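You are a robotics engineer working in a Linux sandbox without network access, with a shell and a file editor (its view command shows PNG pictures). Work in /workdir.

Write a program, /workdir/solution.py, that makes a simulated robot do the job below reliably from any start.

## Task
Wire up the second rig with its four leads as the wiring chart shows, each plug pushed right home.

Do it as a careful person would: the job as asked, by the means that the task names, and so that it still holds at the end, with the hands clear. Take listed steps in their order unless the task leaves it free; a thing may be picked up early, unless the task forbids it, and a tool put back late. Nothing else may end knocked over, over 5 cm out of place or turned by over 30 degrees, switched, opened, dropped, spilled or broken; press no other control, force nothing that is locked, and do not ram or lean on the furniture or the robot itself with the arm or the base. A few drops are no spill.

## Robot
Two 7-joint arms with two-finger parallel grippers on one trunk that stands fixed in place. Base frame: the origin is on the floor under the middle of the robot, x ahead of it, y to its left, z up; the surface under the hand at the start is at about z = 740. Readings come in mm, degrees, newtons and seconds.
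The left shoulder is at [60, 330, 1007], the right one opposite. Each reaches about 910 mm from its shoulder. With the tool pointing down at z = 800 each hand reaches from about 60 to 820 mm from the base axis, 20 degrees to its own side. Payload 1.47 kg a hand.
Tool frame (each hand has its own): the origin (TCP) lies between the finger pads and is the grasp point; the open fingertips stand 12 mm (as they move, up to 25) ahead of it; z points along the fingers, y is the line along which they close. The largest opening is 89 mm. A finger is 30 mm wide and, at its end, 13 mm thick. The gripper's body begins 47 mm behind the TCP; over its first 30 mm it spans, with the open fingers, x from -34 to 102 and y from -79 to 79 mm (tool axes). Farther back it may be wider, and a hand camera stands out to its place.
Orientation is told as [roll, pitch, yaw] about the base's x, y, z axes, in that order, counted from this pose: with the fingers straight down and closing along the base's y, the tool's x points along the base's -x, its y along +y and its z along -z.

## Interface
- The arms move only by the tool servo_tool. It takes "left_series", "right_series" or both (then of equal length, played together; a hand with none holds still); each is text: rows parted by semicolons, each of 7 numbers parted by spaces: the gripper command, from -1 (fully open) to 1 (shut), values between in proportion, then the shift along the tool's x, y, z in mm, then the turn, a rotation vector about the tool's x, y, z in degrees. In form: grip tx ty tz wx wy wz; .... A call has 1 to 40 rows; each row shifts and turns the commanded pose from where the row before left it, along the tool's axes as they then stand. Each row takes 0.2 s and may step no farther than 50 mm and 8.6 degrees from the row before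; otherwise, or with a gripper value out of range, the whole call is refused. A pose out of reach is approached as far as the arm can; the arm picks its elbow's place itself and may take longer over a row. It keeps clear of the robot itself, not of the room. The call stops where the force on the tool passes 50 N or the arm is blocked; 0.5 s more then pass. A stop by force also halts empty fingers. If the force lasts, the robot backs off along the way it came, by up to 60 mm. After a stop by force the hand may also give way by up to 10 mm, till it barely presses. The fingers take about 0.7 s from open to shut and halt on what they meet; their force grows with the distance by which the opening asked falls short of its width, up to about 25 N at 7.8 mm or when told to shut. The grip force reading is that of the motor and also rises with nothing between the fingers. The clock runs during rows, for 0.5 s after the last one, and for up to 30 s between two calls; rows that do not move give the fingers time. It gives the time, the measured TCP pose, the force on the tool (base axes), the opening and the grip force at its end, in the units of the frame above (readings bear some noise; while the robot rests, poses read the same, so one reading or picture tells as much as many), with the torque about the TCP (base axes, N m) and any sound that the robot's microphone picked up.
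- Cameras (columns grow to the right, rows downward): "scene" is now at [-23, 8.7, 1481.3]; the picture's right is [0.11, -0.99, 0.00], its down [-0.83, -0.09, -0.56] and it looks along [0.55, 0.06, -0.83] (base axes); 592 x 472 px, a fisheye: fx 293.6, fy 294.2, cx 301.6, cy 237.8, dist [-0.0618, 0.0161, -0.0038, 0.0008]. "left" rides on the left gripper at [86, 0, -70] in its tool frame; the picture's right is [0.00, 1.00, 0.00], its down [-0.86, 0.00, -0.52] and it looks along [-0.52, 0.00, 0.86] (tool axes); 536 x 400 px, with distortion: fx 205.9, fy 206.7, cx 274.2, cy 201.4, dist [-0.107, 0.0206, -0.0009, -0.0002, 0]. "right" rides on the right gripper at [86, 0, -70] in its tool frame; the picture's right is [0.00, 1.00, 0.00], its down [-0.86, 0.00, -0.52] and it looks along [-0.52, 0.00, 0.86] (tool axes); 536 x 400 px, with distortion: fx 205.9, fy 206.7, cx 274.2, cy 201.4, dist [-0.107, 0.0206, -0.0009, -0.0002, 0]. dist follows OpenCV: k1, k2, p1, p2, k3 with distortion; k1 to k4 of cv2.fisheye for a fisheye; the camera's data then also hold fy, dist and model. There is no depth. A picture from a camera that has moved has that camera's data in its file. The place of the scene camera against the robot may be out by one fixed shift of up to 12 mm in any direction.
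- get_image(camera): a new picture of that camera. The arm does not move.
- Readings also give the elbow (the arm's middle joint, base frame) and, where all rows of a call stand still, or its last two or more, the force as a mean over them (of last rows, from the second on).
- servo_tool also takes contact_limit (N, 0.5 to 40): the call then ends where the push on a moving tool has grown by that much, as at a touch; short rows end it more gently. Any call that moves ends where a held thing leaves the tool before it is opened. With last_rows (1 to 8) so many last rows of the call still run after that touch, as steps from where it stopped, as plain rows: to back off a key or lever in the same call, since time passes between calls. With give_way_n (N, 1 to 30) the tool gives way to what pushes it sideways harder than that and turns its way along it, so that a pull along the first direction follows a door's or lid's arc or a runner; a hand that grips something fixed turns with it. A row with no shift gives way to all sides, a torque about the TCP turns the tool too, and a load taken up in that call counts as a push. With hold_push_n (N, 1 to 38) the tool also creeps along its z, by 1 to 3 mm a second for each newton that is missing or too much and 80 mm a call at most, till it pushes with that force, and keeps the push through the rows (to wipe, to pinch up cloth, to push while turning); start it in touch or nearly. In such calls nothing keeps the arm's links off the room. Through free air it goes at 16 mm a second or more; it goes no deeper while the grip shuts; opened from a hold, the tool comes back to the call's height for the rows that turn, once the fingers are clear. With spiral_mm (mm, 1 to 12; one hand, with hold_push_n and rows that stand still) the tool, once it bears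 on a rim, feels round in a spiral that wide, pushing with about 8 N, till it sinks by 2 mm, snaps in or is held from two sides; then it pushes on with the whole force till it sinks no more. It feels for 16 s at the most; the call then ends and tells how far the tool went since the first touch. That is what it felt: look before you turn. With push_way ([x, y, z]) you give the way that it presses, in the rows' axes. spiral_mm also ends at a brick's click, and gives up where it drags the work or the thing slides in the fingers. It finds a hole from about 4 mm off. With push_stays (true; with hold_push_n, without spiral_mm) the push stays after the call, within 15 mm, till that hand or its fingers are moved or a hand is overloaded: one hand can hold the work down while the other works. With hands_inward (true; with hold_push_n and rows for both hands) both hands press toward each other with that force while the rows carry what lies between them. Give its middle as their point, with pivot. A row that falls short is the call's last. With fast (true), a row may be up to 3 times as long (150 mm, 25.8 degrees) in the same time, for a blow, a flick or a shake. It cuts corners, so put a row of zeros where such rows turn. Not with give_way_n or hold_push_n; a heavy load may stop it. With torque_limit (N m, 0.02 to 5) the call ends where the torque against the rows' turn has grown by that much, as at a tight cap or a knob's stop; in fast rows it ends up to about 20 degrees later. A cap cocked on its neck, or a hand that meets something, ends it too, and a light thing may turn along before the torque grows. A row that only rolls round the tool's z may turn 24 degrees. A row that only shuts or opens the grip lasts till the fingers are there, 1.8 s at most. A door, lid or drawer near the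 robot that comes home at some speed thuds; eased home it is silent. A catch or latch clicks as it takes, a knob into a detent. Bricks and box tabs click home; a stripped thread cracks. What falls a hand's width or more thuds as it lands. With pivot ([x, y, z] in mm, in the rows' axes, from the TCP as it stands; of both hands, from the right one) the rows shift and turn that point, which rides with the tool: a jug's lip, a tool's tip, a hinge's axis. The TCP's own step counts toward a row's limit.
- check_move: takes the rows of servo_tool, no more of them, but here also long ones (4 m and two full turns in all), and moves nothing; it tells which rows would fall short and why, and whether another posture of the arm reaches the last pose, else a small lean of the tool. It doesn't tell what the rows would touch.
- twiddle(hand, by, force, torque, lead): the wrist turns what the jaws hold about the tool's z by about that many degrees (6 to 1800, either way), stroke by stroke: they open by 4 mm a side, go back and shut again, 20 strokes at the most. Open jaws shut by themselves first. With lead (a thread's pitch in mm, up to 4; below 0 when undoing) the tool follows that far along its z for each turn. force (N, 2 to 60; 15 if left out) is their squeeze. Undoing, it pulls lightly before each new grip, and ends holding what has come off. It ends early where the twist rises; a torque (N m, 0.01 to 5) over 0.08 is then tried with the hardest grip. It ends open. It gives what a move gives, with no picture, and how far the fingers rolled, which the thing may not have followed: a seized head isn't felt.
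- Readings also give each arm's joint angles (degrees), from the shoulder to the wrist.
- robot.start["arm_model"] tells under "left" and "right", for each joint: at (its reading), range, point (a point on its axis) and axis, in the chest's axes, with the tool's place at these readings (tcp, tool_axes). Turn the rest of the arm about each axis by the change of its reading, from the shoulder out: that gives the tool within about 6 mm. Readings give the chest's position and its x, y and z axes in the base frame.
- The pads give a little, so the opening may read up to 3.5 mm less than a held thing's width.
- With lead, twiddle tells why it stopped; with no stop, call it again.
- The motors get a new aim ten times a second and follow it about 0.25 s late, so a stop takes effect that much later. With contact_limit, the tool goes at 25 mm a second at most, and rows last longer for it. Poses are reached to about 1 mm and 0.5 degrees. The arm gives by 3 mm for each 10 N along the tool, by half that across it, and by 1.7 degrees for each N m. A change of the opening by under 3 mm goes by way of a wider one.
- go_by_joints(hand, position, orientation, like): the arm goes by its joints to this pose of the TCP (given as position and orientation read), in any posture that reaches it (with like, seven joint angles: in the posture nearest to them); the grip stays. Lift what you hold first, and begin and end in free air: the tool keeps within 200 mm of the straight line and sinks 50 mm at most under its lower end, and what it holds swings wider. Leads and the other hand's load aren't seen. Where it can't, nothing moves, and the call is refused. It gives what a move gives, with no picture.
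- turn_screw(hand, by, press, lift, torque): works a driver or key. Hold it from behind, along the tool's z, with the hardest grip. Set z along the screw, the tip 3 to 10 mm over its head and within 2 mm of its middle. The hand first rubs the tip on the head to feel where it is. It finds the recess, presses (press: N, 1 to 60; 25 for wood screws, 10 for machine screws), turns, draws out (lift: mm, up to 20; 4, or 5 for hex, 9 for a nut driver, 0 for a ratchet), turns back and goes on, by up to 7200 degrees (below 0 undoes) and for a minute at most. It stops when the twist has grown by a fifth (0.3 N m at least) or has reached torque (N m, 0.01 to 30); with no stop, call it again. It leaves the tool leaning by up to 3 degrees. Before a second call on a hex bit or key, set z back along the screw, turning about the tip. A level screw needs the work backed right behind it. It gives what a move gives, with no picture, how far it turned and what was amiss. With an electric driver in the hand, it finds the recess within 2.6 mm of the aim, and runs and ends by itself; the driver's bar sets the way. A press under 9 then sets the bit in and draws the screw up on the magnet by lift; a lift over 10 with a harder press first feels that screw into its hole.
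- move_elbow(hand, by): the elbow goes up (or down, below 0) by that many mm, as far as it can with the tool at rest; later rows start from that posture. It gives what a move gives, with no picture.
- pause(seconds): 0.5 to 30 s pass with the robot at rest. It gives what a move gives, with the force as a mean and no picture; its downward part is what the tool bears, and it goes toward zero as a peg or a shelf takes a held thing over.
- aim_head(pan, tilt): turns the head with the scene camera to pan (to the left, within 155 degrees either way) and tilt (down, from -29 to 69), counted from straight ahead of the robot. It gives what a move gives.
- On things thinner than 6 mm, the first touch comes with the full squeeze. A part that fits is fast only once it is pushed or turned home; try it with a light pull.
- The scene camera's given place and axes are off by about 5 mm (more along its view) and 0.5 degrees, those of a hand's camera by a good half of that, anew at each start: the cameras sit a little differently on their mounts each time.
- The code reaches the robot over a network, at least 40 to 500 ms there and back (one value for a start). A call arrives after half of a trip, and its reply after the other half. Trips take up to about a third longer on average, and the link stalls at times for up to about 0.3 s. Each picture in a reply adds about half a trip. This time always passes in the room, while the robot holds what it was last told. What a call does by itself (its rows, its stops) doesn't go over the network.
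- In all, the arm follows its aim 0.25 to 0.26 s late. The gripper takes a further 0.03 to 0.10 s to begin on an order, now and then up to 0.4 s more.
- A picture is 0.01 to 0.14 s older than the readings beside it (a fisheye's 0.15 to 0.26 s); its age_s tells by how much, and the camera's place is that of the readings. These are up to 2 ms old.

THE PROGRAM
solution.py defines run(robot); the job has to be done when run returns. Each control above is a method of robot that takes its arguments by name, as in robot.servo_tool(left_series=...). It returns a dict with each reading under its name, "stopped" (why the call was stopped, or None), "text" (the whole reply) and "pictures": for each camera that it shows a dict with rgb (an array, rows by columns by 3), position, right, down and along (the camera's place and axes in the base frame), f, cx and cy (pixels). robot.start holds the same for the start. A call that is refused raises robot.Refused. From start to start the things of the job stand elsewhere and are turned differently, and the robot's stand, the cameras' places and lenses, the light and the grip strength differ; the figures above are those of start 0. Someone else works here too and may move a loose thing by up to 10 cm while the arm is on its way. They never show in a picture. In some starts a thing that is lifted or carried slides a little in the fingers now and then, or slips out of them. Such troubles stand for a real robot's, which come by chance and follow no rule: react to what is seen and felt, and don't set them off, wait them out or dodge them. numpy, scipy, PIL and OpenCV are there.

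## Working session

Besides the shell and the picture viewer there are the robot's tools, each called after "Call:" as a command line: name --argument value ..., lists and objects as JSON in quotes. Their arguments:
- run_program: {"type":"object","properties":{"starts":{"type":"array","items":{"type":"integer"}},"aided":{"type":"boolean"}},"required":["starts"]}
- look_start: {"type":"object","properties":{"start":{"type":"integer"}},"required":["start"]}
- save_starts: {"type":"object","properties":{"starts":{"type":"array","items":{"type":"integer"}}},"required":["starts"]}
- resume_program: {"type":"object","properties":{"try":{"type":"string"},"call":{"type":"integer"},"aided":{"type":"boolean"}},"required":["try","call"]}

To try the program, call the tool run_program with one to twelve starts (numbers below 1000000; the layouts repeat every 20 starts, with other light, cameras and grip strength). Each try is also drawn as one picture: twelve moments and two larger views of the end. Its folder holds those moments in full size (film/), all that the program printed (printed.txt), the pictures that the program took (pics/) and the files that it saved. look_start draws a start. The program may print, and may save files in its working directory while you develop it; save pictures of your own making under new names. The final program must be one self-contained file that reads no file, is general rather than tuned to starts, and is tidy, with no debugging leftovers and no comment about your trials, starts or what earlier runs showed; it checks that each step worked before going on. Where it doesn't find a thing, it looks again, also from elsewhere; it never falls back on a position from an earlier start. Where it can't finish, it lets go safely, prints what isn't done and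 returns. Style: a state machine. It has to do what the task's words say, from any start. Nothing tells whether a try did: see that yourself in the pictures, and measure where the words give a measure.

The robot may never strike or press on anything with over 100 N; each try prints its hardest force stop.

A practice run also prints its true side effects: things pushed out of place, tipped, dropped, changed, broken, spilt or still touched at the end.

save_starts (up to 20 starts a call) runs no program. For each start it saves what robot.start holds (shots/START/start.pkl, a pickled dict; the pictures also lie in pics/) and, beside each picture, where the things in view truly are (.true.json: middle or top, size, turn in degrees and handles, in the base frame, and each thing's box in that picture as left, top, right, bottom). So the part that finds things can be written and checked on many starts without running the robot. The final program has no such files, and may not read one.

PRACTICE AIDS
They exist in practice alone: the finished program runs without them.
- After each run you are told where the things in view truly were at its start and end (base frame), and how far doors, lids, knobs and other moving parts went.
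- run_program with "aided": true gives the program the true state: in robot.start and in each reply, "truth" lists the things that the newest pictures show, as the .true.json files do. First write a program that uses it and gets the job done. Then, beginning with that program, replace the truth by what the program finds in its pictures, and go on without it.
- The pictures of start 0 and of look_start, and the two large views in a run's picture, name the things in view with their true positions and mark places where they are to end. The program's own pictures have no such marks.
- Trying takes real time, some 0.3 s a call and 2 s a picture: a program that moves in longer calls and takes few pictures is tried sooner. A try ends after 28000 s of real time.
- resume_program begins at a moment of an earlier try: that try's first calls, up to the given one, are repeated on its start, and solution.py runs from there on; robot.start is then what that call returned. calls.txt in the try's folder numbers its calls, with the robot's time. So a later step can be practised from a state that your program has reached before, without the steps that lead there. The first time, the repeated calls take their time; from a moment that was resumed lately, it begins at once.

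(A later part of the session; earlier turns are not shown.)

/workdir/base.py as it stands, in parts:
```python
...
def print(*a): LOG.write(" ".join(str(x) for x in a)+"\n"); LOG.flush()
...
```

```bash
cd /workdir && sed -n 1,420p solution.py
```

```text
"""Wires up the second rig: eight plugs of four leads go into the sockets that the chart names.

The hand cameras first measure the sockets, and with them their own seats on the hands. Then, plug
by plug, the table is mapped, a plug is chosen, gripped from above, carried level to its socket and
pushed until it snaps home. Units are mm, degrees and newtons, in the base frame.
"""
import functools
from contextlib import suppress
from dataclasses import dataclass, field, replace

import cv2
import numpy as np
from scipy.ndimage import map_coordinates
from scipy.optimize import least_squares, minimize
from scipy.spatial import ConvexHull
from scipy.spatial.transform import Rotation


@dataclass(frozen=True)
class Shape:
    """A kind of plug: its moulded body, its metal tip and the hole that takes it."""
    width: float
    height: float
    length: float
    tip: float
    hole: tuple

    @property
    def flat(self):
        return self.width > self.height


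USB = Shape(17, 10, 26, 9, (13.5, 6))
BARREL = Shape(12, 12, 26, 10, (6.5, 6.5))
JACK = Shape(12, 12, 26, 14, (4.5, 4.5))

# The wiring chart, and the plugs on each lead.
CHART = {
    "red": ("supply OUT", "driver POWER"),
    "blue": ("driver DATA", "computer ARM"),
    "yellow": ("computer KEYS", "keypad OUT"),
    "white": ("computer CAM", "camera OUT"),
}
SHAPES = {"red": BARREL, "blue": USB, "yellow": JACK, "white": USB}
COLOURS = {socket: colour for colour, sockets in CHART.items() for socket in sockets}
TWINS = {socket: twin for sockets in CHART.values() for socket, twin in (sockets, sockets[::-1])}

# The build of the rig, counted to the left along its front from the middle of the row of boxes.
PANEL = {
    "supply OUT": (263, BARREL), "driver POWER": (184, BARREL), "driver DATA": (128, USB),
    "computer ARM": (54, USB), "computer SPARE": (6, USB), "computer KEYS": (-42, JACK),
    "computer CAM": (-90, USB), "keypad OUT": (-174, JACK), "camera OUT": (-264, USB),
}
BOXES = {"blue": (156, 108), "green": (-174, 72), "orange": (-264, 68)}
BOX_HEIGHT, BOX_DEPTH = 56, 60
SOCKET_HEIGHT = 26
PLATE = (23.5, 15.5)
BENCH_SPAN, BENCH_DEPTH = (-420, 355), 310
TABLE_GUESS = 740

CABLE_WIDTH, CABLE_LENGTH, LINK = 3.5, 355, 8
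GRIP_BEHIND_FRONT, TIP_PIVOT = 21, 6
LEAST_MATCH = 0.5
TOLERATED_CLUTTER = 50
HOOK, DETOUR = 40, 20
PUSH, MOST_TENSION = 18, 5
ENTERED_GAP, SEEMING_GAP, MOST_GAP, MOST_SKEW = 6.5, 0.7, 0.65, 4
MOST_IDLE_ROUNDS = 36

STIFFNESS = 2.3
SHOULDER = (60, 330)
ARM_REACH, REACH_ACROSS = 740, 170
WRIST_RANGE = (-70, 190)
POSTURE = [-100, 60, 120, 130, -45, 90, -145]
UP = np.array([0.0, 0.0, 1.0])
HANDS = {"left": 1, "right": -1}


class Setback(Exception):
    """A step did not do what it should have."""


class Stop(Setback):
    """A move was ended early by what the hand felt."""


def heading(yaw):
    """The level unit vectors along a yaw and to its left."""
    c, s = np.cos(np.radians(yaw)), np.sin(np.radians(yaw))
    return np.stack([c, s, 0 * c], -1), np.stack([-s, c, 0 * c], -1)


def bearing(vectors):
    return np.degrees(np.arctan2(vectors[..., 1], vectors[..., 0]))


def wrap(angle):
    return (angle + 180) % 360 - 180


def attitude(yaw=0.0, pitch=0.0, roll=0.0):
    """The tool's axes, as columns, for an orientation as the robot tells it."""
    return Rotation.from_euler("xyz", [roll, pitch, yaw], degrees=True).as_matrix() @ np.diag([-1.0, 1, -1])


def fingertip(opening):
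    """How far the fingertips stand ahead of the TCP."""
    return float(np.interp(opening, [0, 18, 31, 45, 67, 89], [24.8, 25.2, 24.9, 23.6, 19.7, 12.3]))


# -------------------------------------------------------------------------------------------------------------- cameras

class View:
    """A hand camera's picture, with the place it was taken from."""

    def __init__(self, picture, tcp, tool, opening, seat):
        self.picture = picture
        self.rgb = np.asarray(picture["rgb"], np.float32)
        self.tcp, self.tool, self.opening = tcp, tool, opening
        self.reseat(seat)

    def reseat(self, seat):
        """Corrects the camera's given place by a shift and a turn in its own axes."""
        axes = np.array([self.picture[k] for k in ("right", "down", "along")], float)
        self.eye = np.asarray(self.picture["position"], float) + seat[:3] @ axes
        self.axes = Rotation.from_rotvec(seat[3:], degrees=True).as_matrix() @ axes

    def project(self, points):
        local = (points - self.eye) @ self.axes.T
        depth = np.maximum(local[..., 2], 1e-3)
        a, b = np.clip(local[..., 0] / depth, -3, 3), np.clip(local[..., 1] / depth, -3, 3)
        k1, k2, p1, p2, k3 = self.picture["dist"]
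        r2 = a * a + b * b
        gain = 1 + r2 * (k1 + r2 * (k2 + r2 * k3))
        u = a * gain + 2 * p1 * a * b + p2 * (r2 + 2 * a * a)
        v = b * gain + 2 * p2 * a * b + p1 * (r2 + 2 * b * b)
        return np.stack([u * self.picture["f"] + self.picture["cx"],
                         v * self.picture["fy"] + self.picture["cy"]], -1)

    def unhidden(self, points):
        """Whether the line of sight to each point misses the hand's own fingers and body."""
        eye = (self.eye - self.tcp) @ self.tool
        sight = (points - self.eye) @ self.tool
        forward = np.maximum(-sight[..., 0], 1e-3)
        near, far = (np.minimum((eye[0] - x) / forward, 1) for x in (17, -17))
        above_tips = fingertip(self.opening) + 2 - (eye[2] + near * sight[..., 2])
        beside = np.abs(eye[1] + near * sight[..., 1]) - self.opening / 2
        between = np.abs(eye[1] + far * sight[..., 1]) < self.opening / 2 - 1
        clear = (above_tips < 0) | (near >= 1) | between | (beside > 16 + 1.3 * above_tips)
        return clear & (forward < 2.1 * sight[..., 2])

    def sample(self, points):
        """The colours at a grid of points in space, and which of them are in sight."""
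        pixels = self.project(points).astype(np.float32)
        colours = cv2.remap(self.rgb, pixels[..., 0], pixels[..., 1], cv2.INTER_CUBIC,
                            borderMode=cv2.BORDER_REPLICATE)
        inside = ((pixels > 1) & (pixels < np.array(self.rgb.shape[1::-1]) - 2)).all(-1)
        return np.maximum(colours, 0), inside & self.unhidden(points)


class Sheet:
    """A rectangular grid of points in space: the rows run along one axis, the columns along the other."""

    def __init__(self, origin, row_axis, row_span, column_axis, column_span, step):
        self.origin, self.step = np.asarray(origin, float), step
        self.axes = np.array([row_axis, column_axis], float)
        self.low = np.array([row_span[0], column_span[0]], float)
        self.rows = np.arange(row_span[0], row_span[1] + step / 2, step)
        self.columns = np.arange(column_span[0], column_span[1] + step / 2, step)
        self.points = self.origin + self.rows[:, None, None] * self.axes[0] + self.columns[:, None] * self.axes[1]

    def point(self, cell):
        return self.origin + (self.low + np.asarray(cell) * self.step) @ self.axes

    def cell(self, points):
        return ((points - self.origin) @ self.axes.T - self.low) / self.step


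def mosaic(views, sheet):
    """A sheet's colours, each from the nearest view that has it in sight, and which ones were seen."""
    colours = np.zeros(sheet.points.shape, np.float32)
    nearest = np.full(sheet.points.shape[:2], np.inf)
    for view in views:
        sampled, seen = view.sample(sheet.points)
        distance = np.linalg.norm(sheet.points - view.eye, axis=-1)
        better = seen & (distance < nearest)
        colours[better], nearest[better] = sampled[better], distance[better]
    return colours, np.isfinite(nearest)


def summit(score):
    """The highest cell of a map, to a fraction of a cell, and its height."""
    row, column = np.unravel_index(np.argmax(score), score.shape)
    cell = np.array([row, column], float)
    for axis, line in enumerate((score[:, column], score[row])):
        i = int(cell[axis])
        if 0 < i < len(line) - 1:
            cell[axis] += (line[i + 1] - line[i - 1]) / (2 * max(2 * line[i] - line[i - 1] - line[i + 1], 1e-9))
    return cell, float(score[row, column])


# -------------------------------------------------------------------------------------------------------------- the rig

class Rig:
    """The row of boxes: the middle of its front at the sockets' height, and its sockets."""

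    def __init__(self, middle, yaw):
        self.middle, self.yaw = np.asarray(middle, float), yaw
        self.inward, self.left = heading(yaw)
        self.table = self.middle[2] - SOCKET_HEIGHT
        self.sockets = {name: self.middle + along * self.left for name, (along, _) in PANEL.items()}

    def place(self, before, along, height):
        """The point so far before the front, so far left of its middle and so high over the table."""
        return self.middle - before * self.inward + along * self.left + (height - SOCKET_HEIGHT) * UP

    def before(self, points):
        return (self.middle - points) @ self.inward

    def along(self, points):
        return (points - self.middle) @ self.left

    def leeway(self, points):
        """How far points lie from the nearer end of the free bench."""
        return np.minimum(self.along(points) - BENCH_SPAN[0], BENCH_SPAN[1] - self.along(points))


def find_rig(views):
    """Finds the rig roughly by the tops of its blue, green and orange boxes."""
    sheet = Sheet([0, 0, TABLE_GUESS + BOX_HEIGHT], [1, 0, 0], (330, 900), [0, 1, 0], (-600, 600), 3)
    colours, seen = mosaic(views, sheet)
    r, g, b = np.moveaxis(colours / np.median(colours[seen], axis=0), -1, 0)
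    total = np.maximum(np.maximum(r, g), b) + 0.15
    masks = {"blue": (b - r > 0.5 * total) & (b - g > 0.25 * total),
             "green": (g - r > 0.3 * total) & (g - b > 0.15 * total),
             "orange": (r - g > 0.3 * total) & (g - b > 0.12 * total)}
    masks = {colour: cv2.morphologyEx(mask.astype(np.float32), cv2.MORPH_CLOSE, np.ones((9, 9)))
             for colour, mask in masks.items()}
    offsets = np.stack(np.meshgrid(np.arange(-66, 67), np.arange(-110, 111), indexing="ij"), -1) * sheet.step
    best = (0.0, None)
    for yaw in range(-24, 25, 2):
        depth, along = (offsets @ axis[:2] for axis in heading(yaw))
        scores = []
        for colour, (middle, width) in BOXES.items():
            aside = np.abs(along - middle) - width / 2
            top = (aside < 0) & (depth > 0) & (depth < BOX_DEPTH)
            rim = (aside < 12) & (depth > 0) & (depth < BOX_DEPTH + 15) & ~top
            kernel = (top / top.sum() - 0.7 * rim / rim.sum()).astype(np.float32)
            scores.append(cv2.filter2D(masks[colour], -1, kernel, borderType=cv2.BORDER_CONSTANT))
        cell, score = summit(np.mean(scores, axis=0))
        if score > best[0]:
            best = (score, Rig(sheet.point(cell) + (SOCKET_HEIGHT - BOX_HEIGHT) * UP, yaw))
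    return best[1] if best[0] > 0.35 else None


def soft_box(sheet, height, width):
    """A rectangle about a sheet's origin, with edges a millimetre wide."""
    return np.outer(np.clip(height / 2 - np.abs(sheet.rows) + 0.5, 0, 1),
                    np.clip(width / 2 - np.abs(sheet.columns) + 0.5, 0, 1))


def find_socket(view, rig, name, slack):
    """The pixel of a socket, found as a pale plate with a dark hole within slack mm of its place."""
    place, shape = rig.sockets[name], PANEL[name][1]
    sight = place - view.eye
    if sight @ rig.inward < 0.45 * np.linalg.norm(sight) or np.linalg.norm(sight) > 270:
        return None
    high, wide, step = PLATE[1] / 2 + 3.25, PLATE[0] / 2 + 4.25, 1 / 3
    model = Sheet(place, UP, (-high, high), rig.left, (-wide, wide), step)
    if shape.flat:
        hole = soft_box(model, shape.hole[1], shape.hole[0])
    else:
        hole = np.clip(shape.hole[0] / 2 + 0.5 - np.hypot(model.rows[:, None], model.columns), 0, 1)
    template = cv2.GaussianBlur((soft_box(model, PLATE[1], PLATE[0]) - hole).astype(np.float32), (0, 0), 1.5)
    sheet = Sheet(place, UP, (-high - slack, high + slack), rig.left, (-wide - slack, wide + slack), step)
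    colours, seen = view.sample(sheet.points)
    corner, score = summit(cv2.matchTemplate(colours.min(-1), template, cv2.TM_CCOEFF_NORMED))
    row, column = np.round(corner).astype(int)
    if score < 0.7 or not seen[row:row + template.shape[0], column:column + template.shape[1]].all():
        return None
    return view.project(sheet.point(corner + (np.array(template.shape) - 1) / 2))


def measure_rig(rig, views, seats, slack):
    """Fits the sockets and the cameras' seats to all sightings; views are (hand, view) pairs.

    Returns the measured rig and, for each socket, the number of sightings that agree with it.
    """
    names = list(PANEL)
    sightings = []
    for hand, view in views:
        found = [(i, find_socket(view, rig, name, slack)) for i, name in enumerate(names)]
        found = [(i, pixel) for i, pixel in found if pixel is not None]
        if found:
            sightings.append((hand, view, [i for i, _ in found], np.array([pixel for _, pixel in found])))

    def unpack(x):
        fitted = Rig(x[:3], x[3])
        sockets = np.array(list(fitted.sockets.values())) + x[16:].reshape(-1, 3)
        return fitted, sockets, dict(zip(HANDS, x[4:16].reshape(2, 6)))

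    def misses(x):
        _, sockets, trial = unpack(x)
        for hand, view, indices, pixels in sightings:
            view.reseat(trial[hand])
            yield indices, view.project(sockets[indices]) - pixels

    def residuals(x):
        priors = [(x[:4] - start[:4]) / [30, 30, 5, 10], x[4:16] / np.tile([3, 3, 3, 0.4, 0.4, 0.4], 2), x[16:] / 0.4]
        return np.concatenate([miss.ravel() / 0.25 for _, miss in misses(x)] + priors)

    start = np.concatenate([rig.middle, [rig.yaw], *seats.values(), np.zeros(3 * len(names))])
    solution = least_squares(residuals, start, loss="soft_l1", f_scale=1.5).x
    fitted, sockets, trial = unpack(solution)
    fitted.sockets = dict(zip(names, sockets))
    support = dict.fromkeys(names, 0)
    for indices, miss in misses(solution):
        for i, pixels in zip(indices, np.linalg.norm(miss, axis=1)):
            support[names[i]] += int(pixels < 1)
    seats.update(trial)
    for hand, view in views:
        view.reseat(seats[hand])
    return fitted, support


# ------------------------------------------------------------------------------------------------------------ the leads

@dataclass
class Plug:
    """A plug: the middle of its body and the way its tip points."""
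    colour: str
    centre: np.ndarray
    yaw: float
    score: float = 1.0

    @property
    def shape(self):
        return SHAPES[self.colour]

    def point(self, ahead, aside=0.0):
        forward, left = heading(self.yaw)
        return self.centre + np.multiply.outer(ahead, forward) + np.multiply.outer(aside, left)


def ramp(values, low, high):
    return np.clip((values - low) / (high - low), 0, 1).astype(np.float32)


class Plan:
    """How much of each lead's colour one view shows, drawn on a level sheet over the table."""

    def __init__(self, view, rig, height=6, reach=300):
        self.eye, self.yaw, self.found = view.eye, rig.yaw, {}
        span = np.clip(rig.along(view.eye) + np.array([-reach, reach]), *BENCH_SPAN)
        self.sheet = Sheet(rig.place(0, 0, height), rig.inward, (-BENCH_DEPTH, -2), rig.left, span, 1)
        colours, seen = view.sample(self.sheet.points)
        # From a camera over or behind them, the boxes hide a strip of the table.
        strip = -rig.before(view.eye) * (BOX_HEIGHT - height) / (view.eye[2] - rig.table - BOX_HEIGHT)
        seen &= rig.before(self.sheet.points) > strip + 3
        self.seen = seen.astype(np.float32)
        tint = np.median(colours[seen], axis=0)
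        balanced = colours * (tint.mean() / tint)
        table = self.table_brightness(balanced, tint.mean())
        headroom = np.clip(245 - table, 25, table)
        # A hue counts only if it shows both as taken and balanced: a clipped white has no tint.
        hues = np.minimum(self.hues(colours), self.hues(balanced)) / table
        # Edges are sharper in brightness than in hue, so a patch must also differ from the table in that.
        brighter = (balanced.max(-1) - table) / headroom
        cover = ramp(np.maximum(brighter, 1 - balanced.min(-1) / table), 0.25, 0.7) * self.seen
        self.inks = {}
        for colour, hue in zip(("red", "blue", "yellow"), hues):
            strongest = np.maximum(cv2.dilate(hue.astype(np.float32), np.ones((15, 15))), 0.3)
            glossy = ramp(brighter, 0.5, 0.8) * ramp(hue, 0.12, 0.22)
            self.inks[colour] = cover * np.maximum(ramp(hue / strongest, 0.25, 0.6), glossy)
        hueless = 1 - cv2.dilate(ramp(hues.max(0), 0.1, 0.22), np.ones((3, 3)))
        self.inks["white"] = ramp((colours.min(-1) - table) / headroom, 0.2, 0.6) * hueless * self.seen

    @staticmethod
    def hues(colours):
        r, g, b = np.moveaxis(colours, -1, 0)
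        return np.array([r - g - 1.5 * np.maximum(g - b, 0), b - r, np.minimum(r, g) - b - 0.4 * np.maximum(r - g, 0)])

    def table_brightness(self, balanced, typical):
        """The brightness of the bare table at each cell, shadows included."""
        grey = balanced.mean(-1).astype(np.float32)
        plain = (self.seen > 0) & (np.ptp(balanced, axis=-1) < 0.15 * grey + 6)
        table = np.full_like(grey, typical)
        for sigma, margin in ((25, 1.5), (12, 1.25), (8, 1.15)):
            weight = (plain & (grey < margin * table)).astype(np.float32)
            table = ((cv2.GaussianBlur(grey * weight, (0, 0), sigma) + 0.01 * table)
                     / (cv2.GaussianBlur(weight, (0, 0), sigma) + 0.01))
        return np.maximum(table, 0.4 * typical)

    def cell(self, points):
        """Where the lines of sight through some points meet the sheet."""
        sight = points - self.eye
        return self.sheet.cell(self.eye + sight * (self.sheet.origin[2] - self.eye[2]) / sight[..., 2:])

    def read(self, layer, points):
        return map_coordinates(layer, np.moveaxis(self.cell(points), -1, 0), order=1, output=np.float32)

    def distance(self, plug):
        """How far off this view is from a plug; far more if part of the plug is out of sight."""
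        in_sight = self.read(self.seen, plug.point(np.arange(-25, 16, 5))).mean()
        return np.linalg.norm(plug.centre - self.eye) / max(in_sight, 0.01) ** 2

    def fit(self, guess, turns):
        """The plug that matches the picture best near a guess, trying the given turns first."""
        ahead, aside, weights = outline(guess.colour)

        def moved(change):
            return Plug(guess.colour, guess.centre + [change[0], change[1], 0], wrap(guess.yaw + 3 * change[2]))

        def misfit(change):
            return -float(weights @ self.read(self.inks[guess.colour], moved(change).point(ahead, aside)))

        start = min((np.array([0, 0, turn / 3]) for turn in turns), key=misfit)
        simplex = start + np.vstack([np.zeros(3), 2.5 * np.eye(3)])
        best = minimize(misfit, start, method="Nelder-Mead",
                        options={"initial_simplex": simplex, "xatol": 0.1, "fatol": 1e-3})
```

View /workdir/runs/034_start318270/film.png

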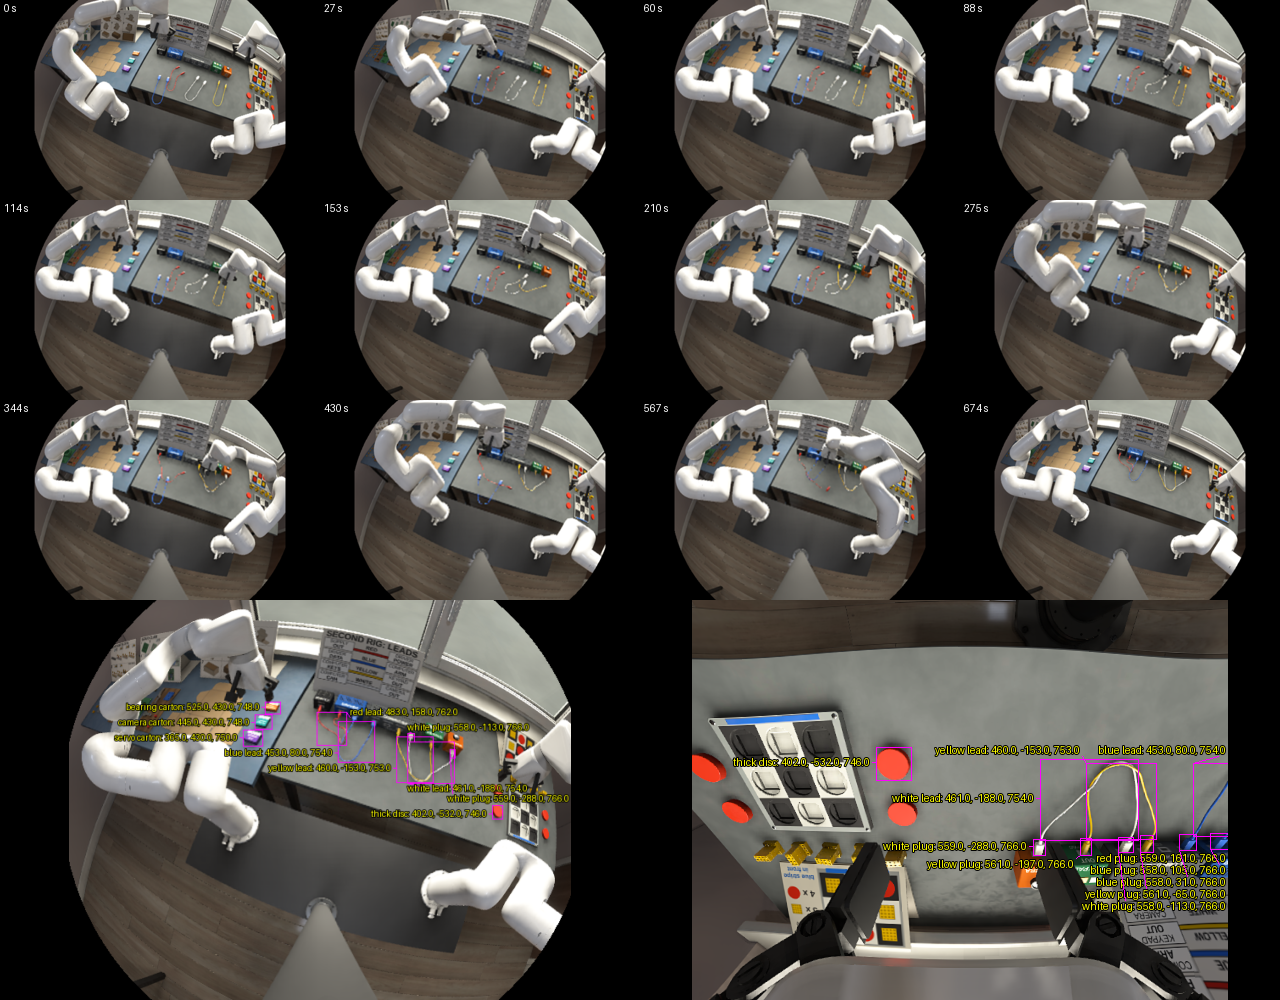

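```bash
cd /workdir && cat runs/034_start318270/printed.txt; wc -l runs/034_start318270/calls.txt; tail -40 runs/034_start318270/calls.txt | cut -c1-220; ls runs/034_start318270/pics | tail -12; ls runs/034_start318270/film; ls -d runs/*842710*; ls -ld --time-style=full-iso runs/033_* runs/034_* | awk '{print $7, $9}'
```

```text
All four leads are plugged in.
332 runs/034_start318270/calls.txt
293 595.4 s get_image
294 596.1 s check_move
295 598.5 s servo_tool
296 599.5 s servo_tool
297 600.5 s servo_tool
298 603.5 s servo_tool
299 604.5 s servo_tool
300 605.5 s servo_tool
301 607.2 s servo_tool
302 619.6 s servo_tool
303 621.3 s servo_tool
304 622.3 s servo_tool
305 623.3 s servo_tool
306 624.3 s servo_tool
307 625.3 s servo_tool
308 627.5 s servo_tool
309 629.7 s servo_tool
310 631.6 s servo_tool
311 633.2 s servo_tool
312 639.8 s servo_tool
313 642.8 s servo_tool
314 642.9 s get_image
315 644.9 s servo_tool
316 645.0 s get_image
317 647.0 s servo_tool
318 647.0 s get_image
319 649.0 s servo_tool
320 649.1 s get_image
321 653.5 s servo_tool
322 654.5 s servo_tool
323 658.8 s go_by_joints
324 661.8 s servo_tool
325 661.9 s get_image
326 663.8 s servo_tool
327 663.9 s get_image
328 665.9 s servo_tool
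329 666.0 s get_image
330 668.0 s servo_tool
331 668.1 s get_image
332 674.4 s servo_tool
363_left.json
363_left.png
365_left.json
365_left.png
370_right.json
370_right.png
372_right.json
372_right.png
375_right.json
375_right.png
377_right.json
377_right.png
00_0s.png
01_27s.png
02_60s.png
03_88s.png
04_114s.png
05_153s.png
06_210s.png
07_275s.png
08_344s.png
09_430s.png
10_567s.png
11_674s.png
runs/030_start842710
20:56:01.066150264 runs/033_start105788
20:55:19.606147799 runs/033_start137420
20:54:03.558143279 runs/033_start263849
21:00:06.062164827 runs/033_start284661
20:55:22.358147963 runs/033_start459002
20:56:00.026150202 runs/033_start571183
20:56:52.758153336 runs/033_start628344
20:56:32.494152132 runs/033_start713905
20:54:54.114146284 runs/033_start846226
20:55:18.450147730 runs/033_start932567
21:18:21.870229965 runs/034_start112897
21:17:38.214227370 runs/034_start205158
21:18:25.626230188 runs/034_start318270
21:18:04.350228924 runs/034_start369319
21:25:41.170256078 runs/034_start447731
21:17:13.346225892 runs/034_start590652
21:18:34.462230714 runs/034_start661093
21:27:57.102264159 runs/034_start728414
21:19:55.918235556 runs/034_start853975
21:16:39.602223886 runs/034_start974536
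```

```bash
cd /workdir && cat src/45_seat.py && cat src/70_job.py
```

```text
@dataclass
class Seating:
    """How a plug sits in a socket: its gap to the plate and its turn from square."""
    gap: float
    yaw: float
    pitch: float

    @property
    def fault(self):
        """Above 1 if the plug is not right home."""
        return max((self.gap - SEEMING_GAP) / MOST_GAP, np.hypot(self.yaw, self.pitch) / MOST_SKEW)

    def place(self, rig, socket, points):
        """Where points on the plug are, given as ahead, left and up from the front of its body."""
        turn = Rotation.from_euler("yz", [self.pitch, rig.yaw + self.yaw], degrees=True)
        pivot = rig.sockets[socket] + (TIP_PIVOT - self.gap) * rig.inward
        return pivot + turn.apply(np.subtract(points, [TIP_PIVOT, 0, 0]))


def solids(shape):
    """The corners of a plug's body and of the sleeve behind it."""
    angles = np.radians(np.arange(0, 360, 22.5))
    ring = np.stack([0 * angles, np.cos(angles), np.sin(angles)], -1)
    section = (np.sign(ring[2::4]) if shape.flat else ring) * [0, shape.width / 2, shape.height / 2]
    back = [-shape.length, 0, 0]
    return np.vstack([section, section + back]), np.vstack([3.5 * ring + back, 2.5 * ring + back - [10, 0, 0]])


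def depth_inside(corners, cells):
    """How far each cell lies inside the outline of a convex solid, given the cells of its corners."""
    edges = ConvexHull(corners).equations
    return -(cells @ edges[:, :2].T + edges[:, 2]).max(-1)


def measure_seating(plans, rig, socket):
    """Fits a plug's outline to the three nearest views of a socket; None if no plug is in it."""
    colour, shape = COLOURS[socket], SHAPES[COLOURS[socket]]
    points = Sheet(rig.sockets[socket], -rig.inward, (15, 37), rig.left, (-24, 24), 1).points.reshape(-1, 3)
    plans = sorted(plans, key=lambda plan: np.linalg.norm(plan.eye - rig.sockets[socket]))[:3]
    inks = np.array([plan.read(plan.inks[colour], points) for plan in plans])

    def outlines(x):
        """The outline in each view for a seating, swollen by the last figure."""
        # The shaded underside hardly shows, so the outline lies a little high.
        corners = [Seating(*x[:3]).place(rig, socket, solid) + 0.6 * UP for solid in solids(shape)]
        inside = [[depth_inside(plan.cell(solid), plan.cell(points)) for solid in corners] for plan in plans]
        return ramp(np.max(inside, axis=1) + np.tanh(x[3]), -1, 1)

    def misfit(x):
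        return float(np.sum((outlines(x) - inks) ** 2))

    start = min(([gap, yaw, 0, 0] for gap in (0, 6) for yaw in range(-21, 22, 7)), key=misfit)
    simplex = start + np.vstack([np.zeros(4), np.diag([1.5, 3, 3, 0.5])])
    x = minimize(misfit, start, method="Nelder-Mead", options={"initial_simplex": simplex, "xatol": 0.05}).x
    seating, drawn = Seating(*x[:3]), outlines(x)
    plausible = -3 < seating.gap < shape.tip + 1 and abs(seating.yaw) < 35 and abs(seating.pitch) < 22
    return seating if plausible and np.sum(drawn * inks) > 0.55 * np.sum(drawn ** 2) else None

# ----------------------------------------------------------------------------------------- the job

# Where the left hand looks from; the right hand mirrors it.
# For the rig: x, y, z and pitch.
SEARCH_POSES = [(470, 180, 1020, -15), (400, 260, 1080, -15), (360, 130, 1060, -5)]
# For the sockets: the place along the front that is looked at, yaw, pitch, roll and distance.
SURVEY_POSES = [(150, 0, -30, 0, 200), (50, 0, -25, 22, 185), (150, 32, -25, 0, 175),
                (150, 0, -5, 0, 190), (150, -32, -25, 0, 175), (215, 0, -25, -22, 185)]
# For the table: before the front, along it and over the table.
TABLE_POSES = [(125, 145, 230), (215, 230, 200), (90, 250, 170), (200, 125, 170), (80, 125, 160)]
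# For the plugs in their sockets: along the front.
SOCKET_VANTAGES = [315, 225, 135, 45]
REST_POSE = (190, 400, 230)
OPENING_POSE = (400, 380, 1050)
CAMERA = np.array([86.0, 0, -70])
TRAVEL_HEIGHT, CLEAR_HEIGHT = 105, 220


def nearer_hand(place):
    return "left" if place[1] > 0 else "right"


class Job:
    """The state machine: each state is a method that does one step and returns the next state."""

    def __init__(self, robot):
        self.arms, self.rig, self.surveyed = Arms(robot), None, False
        self.seated, self.askew, self.doubt = set(), {}, False
        self.records = {socket: Record() for socket in COLOURS}
        self.plans, self.close_ups, self.vantages = [], [], 0
        self.most_seated = self.idle_rounds = 0
        self.move = self.pickup = self.in_hand = None

    def run(self):
        state = self.prepare
        while state:
            try:
                state = state()
            except Setback as setback:
                print(f"Setback: {setback}.")
                state = self.recover

    # Finding the rig

    def prepare(self):
        """Brings both arms into their working posture, high over the table."""
        for hand in sorted(HANDS, key=lambda hand: -abs(self.arms.pose(hand)[0][1])):
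            with suppress(Setback):
                self.arms.untwist(hand, np.multiply(OPENING_POSE, [1, HANDS[hand], 1]))
        return self.locate

    def locate(self):
        """Looks for the row of boxes, from other places too if it does not show."""
        views = []
        for x, y, z, pitch in SEARCH_POSES:
            for hand, side in HANDS.items():
                self.arms.go(hand, np.array([x, side * y, z], float), attitude(0, pitch))
                views.append(self.arms.look(hand))
            self.rig = find_rig(views[-2:]) or find_rig(views)
            if self.rig:
                return self.survey
        raise Setback("the rig was not found")

    def survey(self):
        """Measures the sockets and the cameras' seats from several sides with each hand."""
        views = []
        for hand, side in HANDS.items():
            self.rest_other(hand)
            for along, yaw, pitch, roll, distance in SURVEY_POSES:
                tool = attitude(self.rig.yaw + side * yaw, pitch, side * roll)
                to_target = CAMERA + distance * np.array([-0.48, 0, 0.88])
                self.arms.go(hand, self.rig.place(0, side * along, SOCKET_HEIGHT) - tool @ to_target, tool)
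                views.append((hand, self.arms.look(hand)))
                if len(views) == 1:
                    self.rig, _ = measure_rig(self.rig, views, dict(self.arms.seats), 20)
        for slack in (8, 3):
            self.rig, support = measure_rig(self.rig, views, self.arms.seats, slack)
        if min(support[socket] for socket in COLOURS) < 2:
            raise Setback("not every socket was seen")
        self.surveyed = True
        return self.inspect

    # Deciding

    def inspect(self):
        """Maps the table afresh; the sockets are examined when all are filled or a plug may have come loose."""
        self.move = None
        self.idle_rounds = 0 if len(self.seated) > self.most_seated else self.idle_rounds + 1
        self.most_seated = max(self.most_seated, len(self.seated))
        if self.idle_rounds > MOST_IDLE_ROUNDS:
            return self.finish
        if self.doubt or self.arms.heard("pop") or len(self.seated) == len(COLOURS):
            return self.examine
        self.map_table()
        return self.choose if all(map(self.occupied, self.seated)) else self.examine

    def examine(self):
        """Looks down on every socket from close by, to tell which hold a plug and whether that is right home."""
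        plans = []
        for hand, side in HANDS.items():
            self.make_ready(hand)
            for along in SOCKET_VANTAGES:
                self.travel(hand, self.rig.place(-25, side * along, TRAVEL_HEIGHT), self.rig.yaw)
                plans.append(Plan(self.arms.look(hand), self.rig, SOCKET_HEIGHT, reach=200))
        self.arms.forget("pop")
        seatings = {socket: measure_seating(plans, self.rig, socket) for socket in COLOURS}
        self.seated, self.doubt = {socket for socket in COLOURS if seatings[socket]}, False
        # A plug that has been pressed again needs a plainer fault to be pressed once more.
        self.askew = {socket: seatings[socket] for socket in sorted(self.seated)
                      if seatings[socket].fault > min(1 + self.records[socket].presses / 2, 2)}
        if self.askew:
            return self.regrip
        if len(self.seated) == len(COLOURS):
            return self.finish
        self.map_table()
        return self.choose

    def choose(self):
        """Picks the next move; its plug is looked at closely before it is gripped."""
        for move in Planner(self.rig, self.plans, self.loose_plugs(), self.seated, self.records).moves():
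            self.rest_other(move.hand)
            if self.arms.reaches(move.hand, self.route(move)):
                self.move = move
                known = any(np.linalg.norm(move.grip.centre - place) < 40 for place in self.close_ups)
                return self.grip if known else self.peer
        if self.vantages == len(TABLE_POSES):
            self.idle_rounds, self.doubt = self.idle_rounds + 8, True
            return self.inspect
        self.look_at_table()
        return self.choose

    def peer(self):
        """Looks from close by at the place that is to be gripped."""
        move = self.move
        self.travel(move.hand, self.close_up_position(move), move.tool_yaw)
        plan = Plan(self.arms.look(move.hand), self.rig, reach=200)
        self.plans.append(plan)
        self.close_ups.append(move.grip.centre)
        expected = move.plug.score > 0.7 and plan.distance(move.plug) < 220 and not self.records[move.socket].misses
        if expected and plan.fit(move.plug, [0]).score < LEAST_MATCH:
            raise Setback(f"the {move.plug.colour} plug is not where it was seen")
        return self.choose

    # Handling a plug

    def grip(self):
        """Lowers the fingers about the plug or its cable, and shuts them."""
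        arms, move = self.arms, self.move
        hand, grip, tool = move.hand, move.grip, attitude(move.tool_yaw)
        position = self.grip_position(move)
        self.records[move.socket].grips.append(grip)
        arms.set_opening(hand, grip.opening)
        self.travel(hand, position + 44 * UP, move.tool_yaw)
        for height in (38, 33):
            arms.go(hand, position + height * UP, tool, 60)
        if arms.feel(hand, -30 * UP, 4):
            raise Setback("the fingers came down on something")
        for height in (1.5, 0):
            arms.go(hand, position + height * UP, tool, 60)
        arms.work_fingers(hand, 0)
        self.pickup = arms.pose(hand)
        if arms.opening(hand) > grip.width + 2.5:
            raise Setback(f"the fingers hold more than the {move.plug.colour} lead")
        if move.spot:
            if grip.width > CABLE_WIDTH and arms.opening(hand) < 1:
                raise Setback(f"the fingers missed the {move.plug.colour} plug")
            return self.shift
        position, tool = self.pickup
        axis = move.plug.centre * [1, 1, 0] + (self.rig.table + move.plug.shape.height / 2) * UP
        self.in_hand = (axis - position) @ tool * [1, 0, 1]
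        return self.carry

    def shift(self):
        """Moves the plug to its clear spot, low over the table, and lets go."""
        arms, move = self.arms, self.move
        position, _ = self.spot_pose(move)
        self.haul(self.shift_path(move))
        arms.feel(move.hand, position + 1.5 * UP - arms.aim[move.hand][0], 3)
        self.let_go(move.hand)
        self.records[move.socket].misses = 0
        return self.inspect

    def carry(self):
        """Brings the plug before its socket, over the other leads, and checks that it is still held."""
        self.check_width()
        self.haul(self.carry_path(self.move))
        self.check_width()
        return self.insert

    def insert(self):
        """Leads the tip into the socket, feeling for the hole if it meets the rim."""
        arms, rig, hand, shape = self.arms, self.rig, self.move.hand, self.move.plug.shape
        arms.forget("snap")
        arms.creep(hand, self.home() - (shape.tip + 3) * rig.inward, attitude(rig.yaw), 14 * rig.inward)
        for force, options in ((PUSH / 2, {}), (PUSH - 4, {"spiral_mm": 7})):
            arms.push(hand, rig.inward, force, **options)
            self.check_width()
            if arms.heard("snap") or self.gap() < ENTERED_GAP:
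                return self.press
        raise Setback(f"the plug did not enter {self.move.socket}")

    def press(self):
        """Pushes the plug home, where it should snap in."""
        arms, hand, socket = self.arms, self.move.hand, self.move.socket
        arms.push(hand, self.rig.inward, PUSH + 2 * min(self.records[socket].presses, 3))
        self.seated.add(socket)
        self.askew.pop(socket, None)
        self.doubt |= not arms.heard("snap")
        self.let_go(hand)
        return self.regrip if self.askew else self.inspect

    def regrip(self):
        """Takes hold of a plug that is in its socket but not right home, and sets it square."""
        arms, rig = self.arms, self.rig
        socket, seating = min(self.askew.items(), key=lambda item: self.records[item[0]].presses)
        self.records[socket].presses += 1
        self.doubt = True
        shape, hand = SHAPES[COLOURS[socket]], nearer_hand(rig.sockets[socket])
        # The hand never leans toward the boxes, neither as it grips nor when the plug is level.
        lean, level = attitude(rig.yaw, min(seating.pitch, 0)), attitude(rig.yaw, -max(seating.pitch, 0))
        hold = [-GRIP_BEHIND_FRONT - 1, 0, fingertip(shape.width) - 6]
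        over, lined_up, square = (replace(seating, **change).place(rig, socket, hold)
                                  for change in ({}, {"yaw": 0}, {"yaw": 0, "pitch": 0}))
        grip = Grip(over, rig.yaw, shape.width + abs(seating.yaw) / 2, 0)
        self.move = Move(hand, Plug(COLOURS[socket], over, rig.yaw), socket, grip, rig.yaw, 0)
        arms.set_opening(hand, grip.opening)
        self.travel(hand, over + 45 * UP - 10 * rig.inward, rig.yaw)
        for height in (26, 20):
            arms.go(hand, over + height * UP - 2 * rig.inward, lean, 60)
        if arms.feel(hand, -20 * UP, 3):
            raise Setback("the fingers came down on something")
        arms.go(hand, lined_up, lean, 20)
        arms.work_fingers(hand, 0)
        self.check_width()
        arms.go(hand, square, level, 20)
        return self.press

    def recover(self):
        """Puts down whatever is held, gets the hands clear and starts over."""
        self.idle_rounds += 1
        if self.move:
            self.records[self.move.socket].misses += 1
            # So near the boxes, the plug may have stayed in its socket.
            self.doubt |= self.rig.before(self.arms.pose(self.move.hand)[0]) < 40
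        try:
            if self.pickup:
                self.put_down(self.move.hand)
            elif self.move:
                self.let_go(self.move.hand)
        except Setback as setback:
            print(f"Setback: {setback}.")
            self.arms.work_fingers(self.move.hand, 35)
        self.move = self.pickup = None
        if self.idle_rounds > (MOST_IDLE_ROUNDS if self.surveyed else 3):
            return self.finish
        return self.withdraw if self.surveyed else self.prepare

    def withdraw(self):
        for hand in self.hands_inner_first():
            self.rest(hand)
        return self.inspect

    def finish(self):
        """Takes the hands away and tells what is not done."""
        for hand in self.hands_inner_first() if self.rig else ():
            with suppress(Setback):
                self.rest(hand)
        missing = [f"{colour} lead in {socket}" for socket, colour in COLOURS.items()
                   if socket not in self.seated or socket in self.askew]
        print(f"Not done: {', '.join(missing)}." if missing else "All four leads are plugged in.")

    # Looking

    def make_ready(self, hand):
        """Opens the fingers out of the camera's way, and brings a twisted arm back to its posture."""
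        self.arms.set_opening(hand, 89)
        if self.arms.twisted(hand):
            self.rest(hand)

    def map_table(self):
        self.plans, self.close_ups, self.vantages = [], [], 0
        self.look_at_table()

    def look_at_table(self):
        """Adds both hands' views from the next vantage."""
        before, along, height = TABLE_POSES[self.vantages]
        self.vantages += 1
        for hand in self.hands_inner_first():
            self.make_ready(hand)
            self.arms.move(hand, self.path(hand, self.rig.place(before, HANDS[hand] * along, height), self.rig.yaw))
        self.plans += [Plan(self.arms.look(hand), self.rig) for hand in HANDS]

    def close_up_position(self, move):
        place = move.grip.centre + 32 * heading(move.tool_yaw)[0]
        return place * [1, 1, 0] + (self.rig.table + TRAVEL_HEIGHT) * UP

    def occupied(self, socket):
        """Whether a plug of the right colour seems to stand straight out of a socket."""
        plug = Plug(COLOURS[socket], self.rig.sockets[socket] - 25 * self.rig.inward, self.rig.yaw)
        plan = nearest(self.plans, plug)
        return plan.read(plan.inks[plug.colour], plug.point(np.arange(-12, 5))).mean() > 0.5

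    def loose_plugs(self):
        """The plugs on the table, by socket; a lead's left plug is for its left socket."""
        pairs = {}
        for colour, sockets in CHART.items():
            taken = [self.rig.sockets[socket] for socket in sockets if socket in self.seated]
            free = [socket for socket in sockets if socket not in self.seated]
            plugs = [plug for plug in find_plugs(self.plans, colour)
                     if not any(self.hides(plug, place) for place in taken)] if free else []
            plugs = sorted(plugs[:len(free)], key=lambda plug: -self.rig.along(plug.centre))
            if len(plugs) == len(free) or self.vantages > 1:
                pairs.update(zip(free, plugs))
            if len(plugs) + 1 == len(free) and self.vantages == len(TABLE_POSES):
                twin = plugs[0] if plugs else seated_plug(self.rig, TWINS[free[0]])
                pairs[free[-1]] = Cables(self.plans, self.rig).far_end(twin)
        return pairs

    def hides(self, plug, socket):
        """Whether what seems to be a plug on the table is the plug in a socket, or its cable."""
        eye = nearest(self.plans, plug).eye
        raised = eye + (plug.centre - eye) * (socket[2] - eye[2]) / (plug.centre[2] - eye[2])
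        return self.rig.before(raised) < 55 and abs((raised - socket) @ self.rig.left) < 9

    # Feeling

    def check_width(self):
        plug = self.move.plug
        if abs(self.arms.opening(self.move.hand) - plug.shape.width) > 2:
            raise Setback(f"the fingers do not hold the {plug.colour} plug by its sides")

    def home(self):
        """Where the TCP is when the plug in the hand is home."""
        front = self.rig.sockets[self.move.socket] - self.move.plug.shape.length / 2 * self.rig.inward
        return front - attitude(self.rig.yaw) @ self.in_hand

    def gap(self):
        return (self.home() - self.arms.pose(self.move.hand)[0]) @ self.rig.inward

    # Moving

    def path(self, hand, position, yaw):
        """The way to a pose with the fingers down: up, across and down again."""
        start, tool = self.arms.aim[hand]
        level = self.rig.table + TRAVEL_HEIGHT
        first, last = (place + max(level - place[2], 0) * UP for place in (start, position))
        halfway = attitude((self.arms.yaw(hand) + yaw) / 2)
        turning = [((first + last) / 2, halfway)] if abs(self.arms.yaw(hand) - yaw) > 120 else []
        return [(first, tool), *turning, (last, attitude(yaw)), (position, attitude(yaw))]

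    def hands_inner_first(self):
        return sorted(HANDS, key=lambda hand: HANDS[hand] * self.rig.along(self.arms.pose(hand)[0]))

    def travel(self, hand, position, yaw):
        self.rest_other(hand)
        self.arms.move(hand, self.path(hand, position, yaw))

    def rest(self, hand):
        """Takes a hand out to its own side; by its joints, from high up, if the arm is twisted or stuck."""
        arms, (before, along, height) = self.arms, REST_POSE
        place = self.rig.place(before, HANDS[hand] * along, height)
        if np.linalg.norm(arms.pose(hand)[0] - place) > 20:
            with suppress(Setback):
                arms.move(hand, self.path(hand, place, self.rig.yaw))
        position, tool = arms.aim[hand]
        if arms.twisted(hand) or np.linalg.norm(position - place) > 20:
            arms.go(hand, position * [1, 1, 0] + place[2] * UP, tool)
            arms.untwist(hand, place)

    def rest_other(self, hand):
        self.rest(next(other for other in HANDS if other != hand))

    def grip_position(self, move):
        clearance = 1 if move.grip.width == CABLE_WIDTH else 2.5
        return move.grip.centre * [1, 1, 0] + (self.rig.table + clearance + fingertip(move.grip.width)) * UP

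    def lift_path(self, move, height):
        """Up from the grip, and back from the boxes far enough to turn."""
        lifted, tool = self.grip_position(move) + height * UP, attitude(move.tool_yaw)
        return [(lifted, tool), (lifted - max(65 - self.rig.before(lifted), 0) * self.rig.inward, tool)]

    def carry_path(self, move):
        path = self.lift_path(move, 42)
        staging = self.rig.sockets[move.socket] * [1, 1, 0] - 75 * self.rig.inward + path[0][0][2] * UP
        return path + [(staging, attitude(self.rig.yaw))]

    def spot_pose(self, move):
        return move.spot.goal * [1, 1, 0] + self.grip_position(move) * UP, attitude(move.tool_yaw + move.spot.turn)

    def shift_path(self, move):
        position, tool = self.spot_pose(move)
        height = 14 if move.grip.width == CABLE_WIDTH else 40
        return self.lift_path(move, height) + [(position + height * UP, tool)]

    def route(self, move):
        """All the poses that a move leads through."""
        route = self.path(move.hand, self.close_up_position(move), move.tool_yaw)
        route.append((self.grip_position(move), attitude(move.tool_yaw)))
        if move.spot:
            return route + self.shift_path(move)
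        return route + self.carry_path(move) + [(self.rig.sockets[move.socket] + 22 * UP, attitude(self.rig.yaw))]

    def haul(self, path):
        """Moves what the hand holds along a path, and stops if a cable holds it back."""
        try:
            self.arms.move(self.move.hand, path, 90, contact_limit=MOST_TENSION)
        except Stop as stop:
            if self.arms.opening(self.move.hand) < 1:
                raise Setback(f"the {self.move.plug.colour} lead slipped out of the fingers") from stop
            record = self.records[self.move.socket]
            record.snags, record.misses = record.snags + 1, record.misses + 1
            raise Setback(f"the {self.move.plug.colour} lead was held back") from stop

    def put_down(self, hand):
        position, tool = self.arms.aim[hand]
        if position[2] > self.pickup[0][2] + 5 and self.arms.opening(hand) > 0.8:
            position = position - max(90 - self.rig.before(position), 0) * self.rig.inward
            self.arms.go(hand, position, tool, 60)
            self.arms.feel(hand, (self.pickup[0][2] + 1 - position[2]) * UP, 3)
        self.let_go(hand)

    def let_go(self, hand):
        """Opens the fingers a little and draws them up; a cable that hangs on them is given slack to fall off."""
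        arms, rig = self.arms, self.rig
        arms.work_fingers(hand, max(arms.opening(hand) + 10, self.move.grip.opening))
        self.pickup = None
        position, tool = arms.pose(hand)[0], arms.aim[hand][1]
        position = position - np.clip(30 - rig.before(position), 0, 8) * rig.inward
        arms.move(hand, [(position + 4 * UP, tool), (position + 30 * UP, tool)], 100)
        for _ in range(4):
            if not arms.feel(hand, (rig.table + CLEAR_HEIGHT - arms.aim[hand][0][2]) * UP, 2.5, step=5):
                return
            pull = arms.force(hand) * [1, 1, 0]
            position = arms.aim[hand][0] + 50 * pull / max(np.linalg.norm(pull), 1)
            position[2] = max(position[2] - 40, rig.table + TRAVEL_HEIGHT)
            arms.go(hand, position, tool, 100)
            arms.work_fingers(hand, 89)


def run(robot):
    Job(robot).run()
```

```bash
cd /workdir && ls runs/034_start318270/pics/*.png | tail -10 && python3 - <<'E'
import cv2, glob, numpy as np
fs=sorted(glob.glob('runs/034_start318270/pics/*_left.png'))[-4:-2]
ims=[cv2.resize(cv2.imread(f)[60:340,100:440],None,fx=2.2,fy=2.2,interpolation=cv2.INTER_CUBIC) for f in fs]
print(fs)
cv2.imwrite('/tmp/endclose.png',np.hstack(ims))
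E
cat runs/030_start842710/printed.txt | cut -c1-260 | tail -80
```

```text
runs/034_start318270/pics/332_right.png
runs/034_start318270/pics/336_left.png
runs/034_start318270/pics/359_left.png
runs/034_start318270/pics/361_left.png
runs/034_start318270/pics/363_left.png
runs/034_start318270/pics/365_left.png
runs/034_start318270/pics/370_right.png
runs/034_start318270/pics/372_right.png
runs/034_start318270/pics/375_right.png
runs/034_start318270/pics/377_right.png
['runs/034_start318270/pics/359_left.png', 'runs/034_start318270/pics/361_left.png']
All four leads are plugged in.
```

View /tmp/endclose.png

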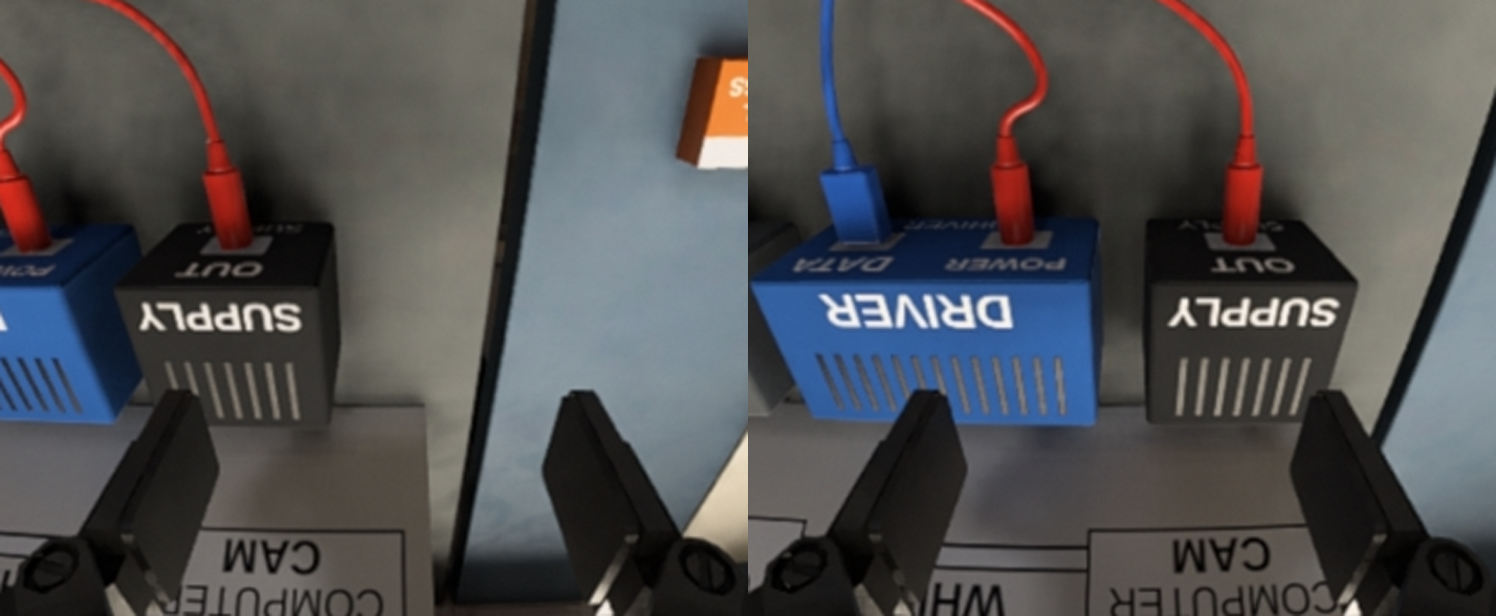

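```bash
cd /workdir && for d in runs/033_* runs/034_*; do cmp -s $d/solution.py solution.py && s=same || s=DIFFERENT; echo "$d [$s] $(tr '\n' '|' < $d/printed.txt)"; done; echo; grep -nE 'open\(|imwrite|imread|pickle|np\.(load|save)|truth|sleep|TODO|debug|print\(' solution.py; python3 -m py_compile solution.py && echo compiles
```

```text
runs/033_start105788 [same] All four leads are plugged in.|
runs/033_start137420 [same] All four leads are plugged in.|
runs/033_start263849 [same] All four leads are plugged in.|
runs/033_start284661 [same] Setback: the red lead was held back.|All four leads are plugged in.|
runs/033_start459002 [same] All four leads are plugged in.|
runs/033_start571183 [same] All four leads are plugged in.|
runs/033_start628344 [same] All four leads are plugged in.|
runs/033_start713905 [same] All four leads are plugged in.|
runs/033_start846226 [same] All four leads are plugged in.|
runs/033_start932567 [same] All four leads are plugged in.|
runs/034_start112897 [same] All four leads are plugged in.|
runs/034_start205158 [same] All four leads are plugged in.|
runs/034_start318270 [same] All four leads are plugged in.|
runs/034_start369319 [same] All four leads are plugged in.|
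runs/034_start447731 [same] Setback: the fingers came down on something.|Setback: the red lead was held back.|All four leads are plugged in.|
runs/034_start590652 [same] All four leads are plugged in.|
runs/034_start661093 [same] All four leads are plugged in.|
runs/034_start728414 [same] Setback: the red lead was held back.|Setback: the red lead was held back.|All four leads are plugged in.|
runs/034_start853975 [same] All four leads are plugged in.|
runs/034_start974536 [same] All four leads are plugged in.|

1205:                print(f"Setback: {setback}.")
1416:            print(f"Setback: {setback}.")
1435:        print(f"Not done: {', '.join(missing)}." if missing else "All four leads are plugged in.")
compiles
```

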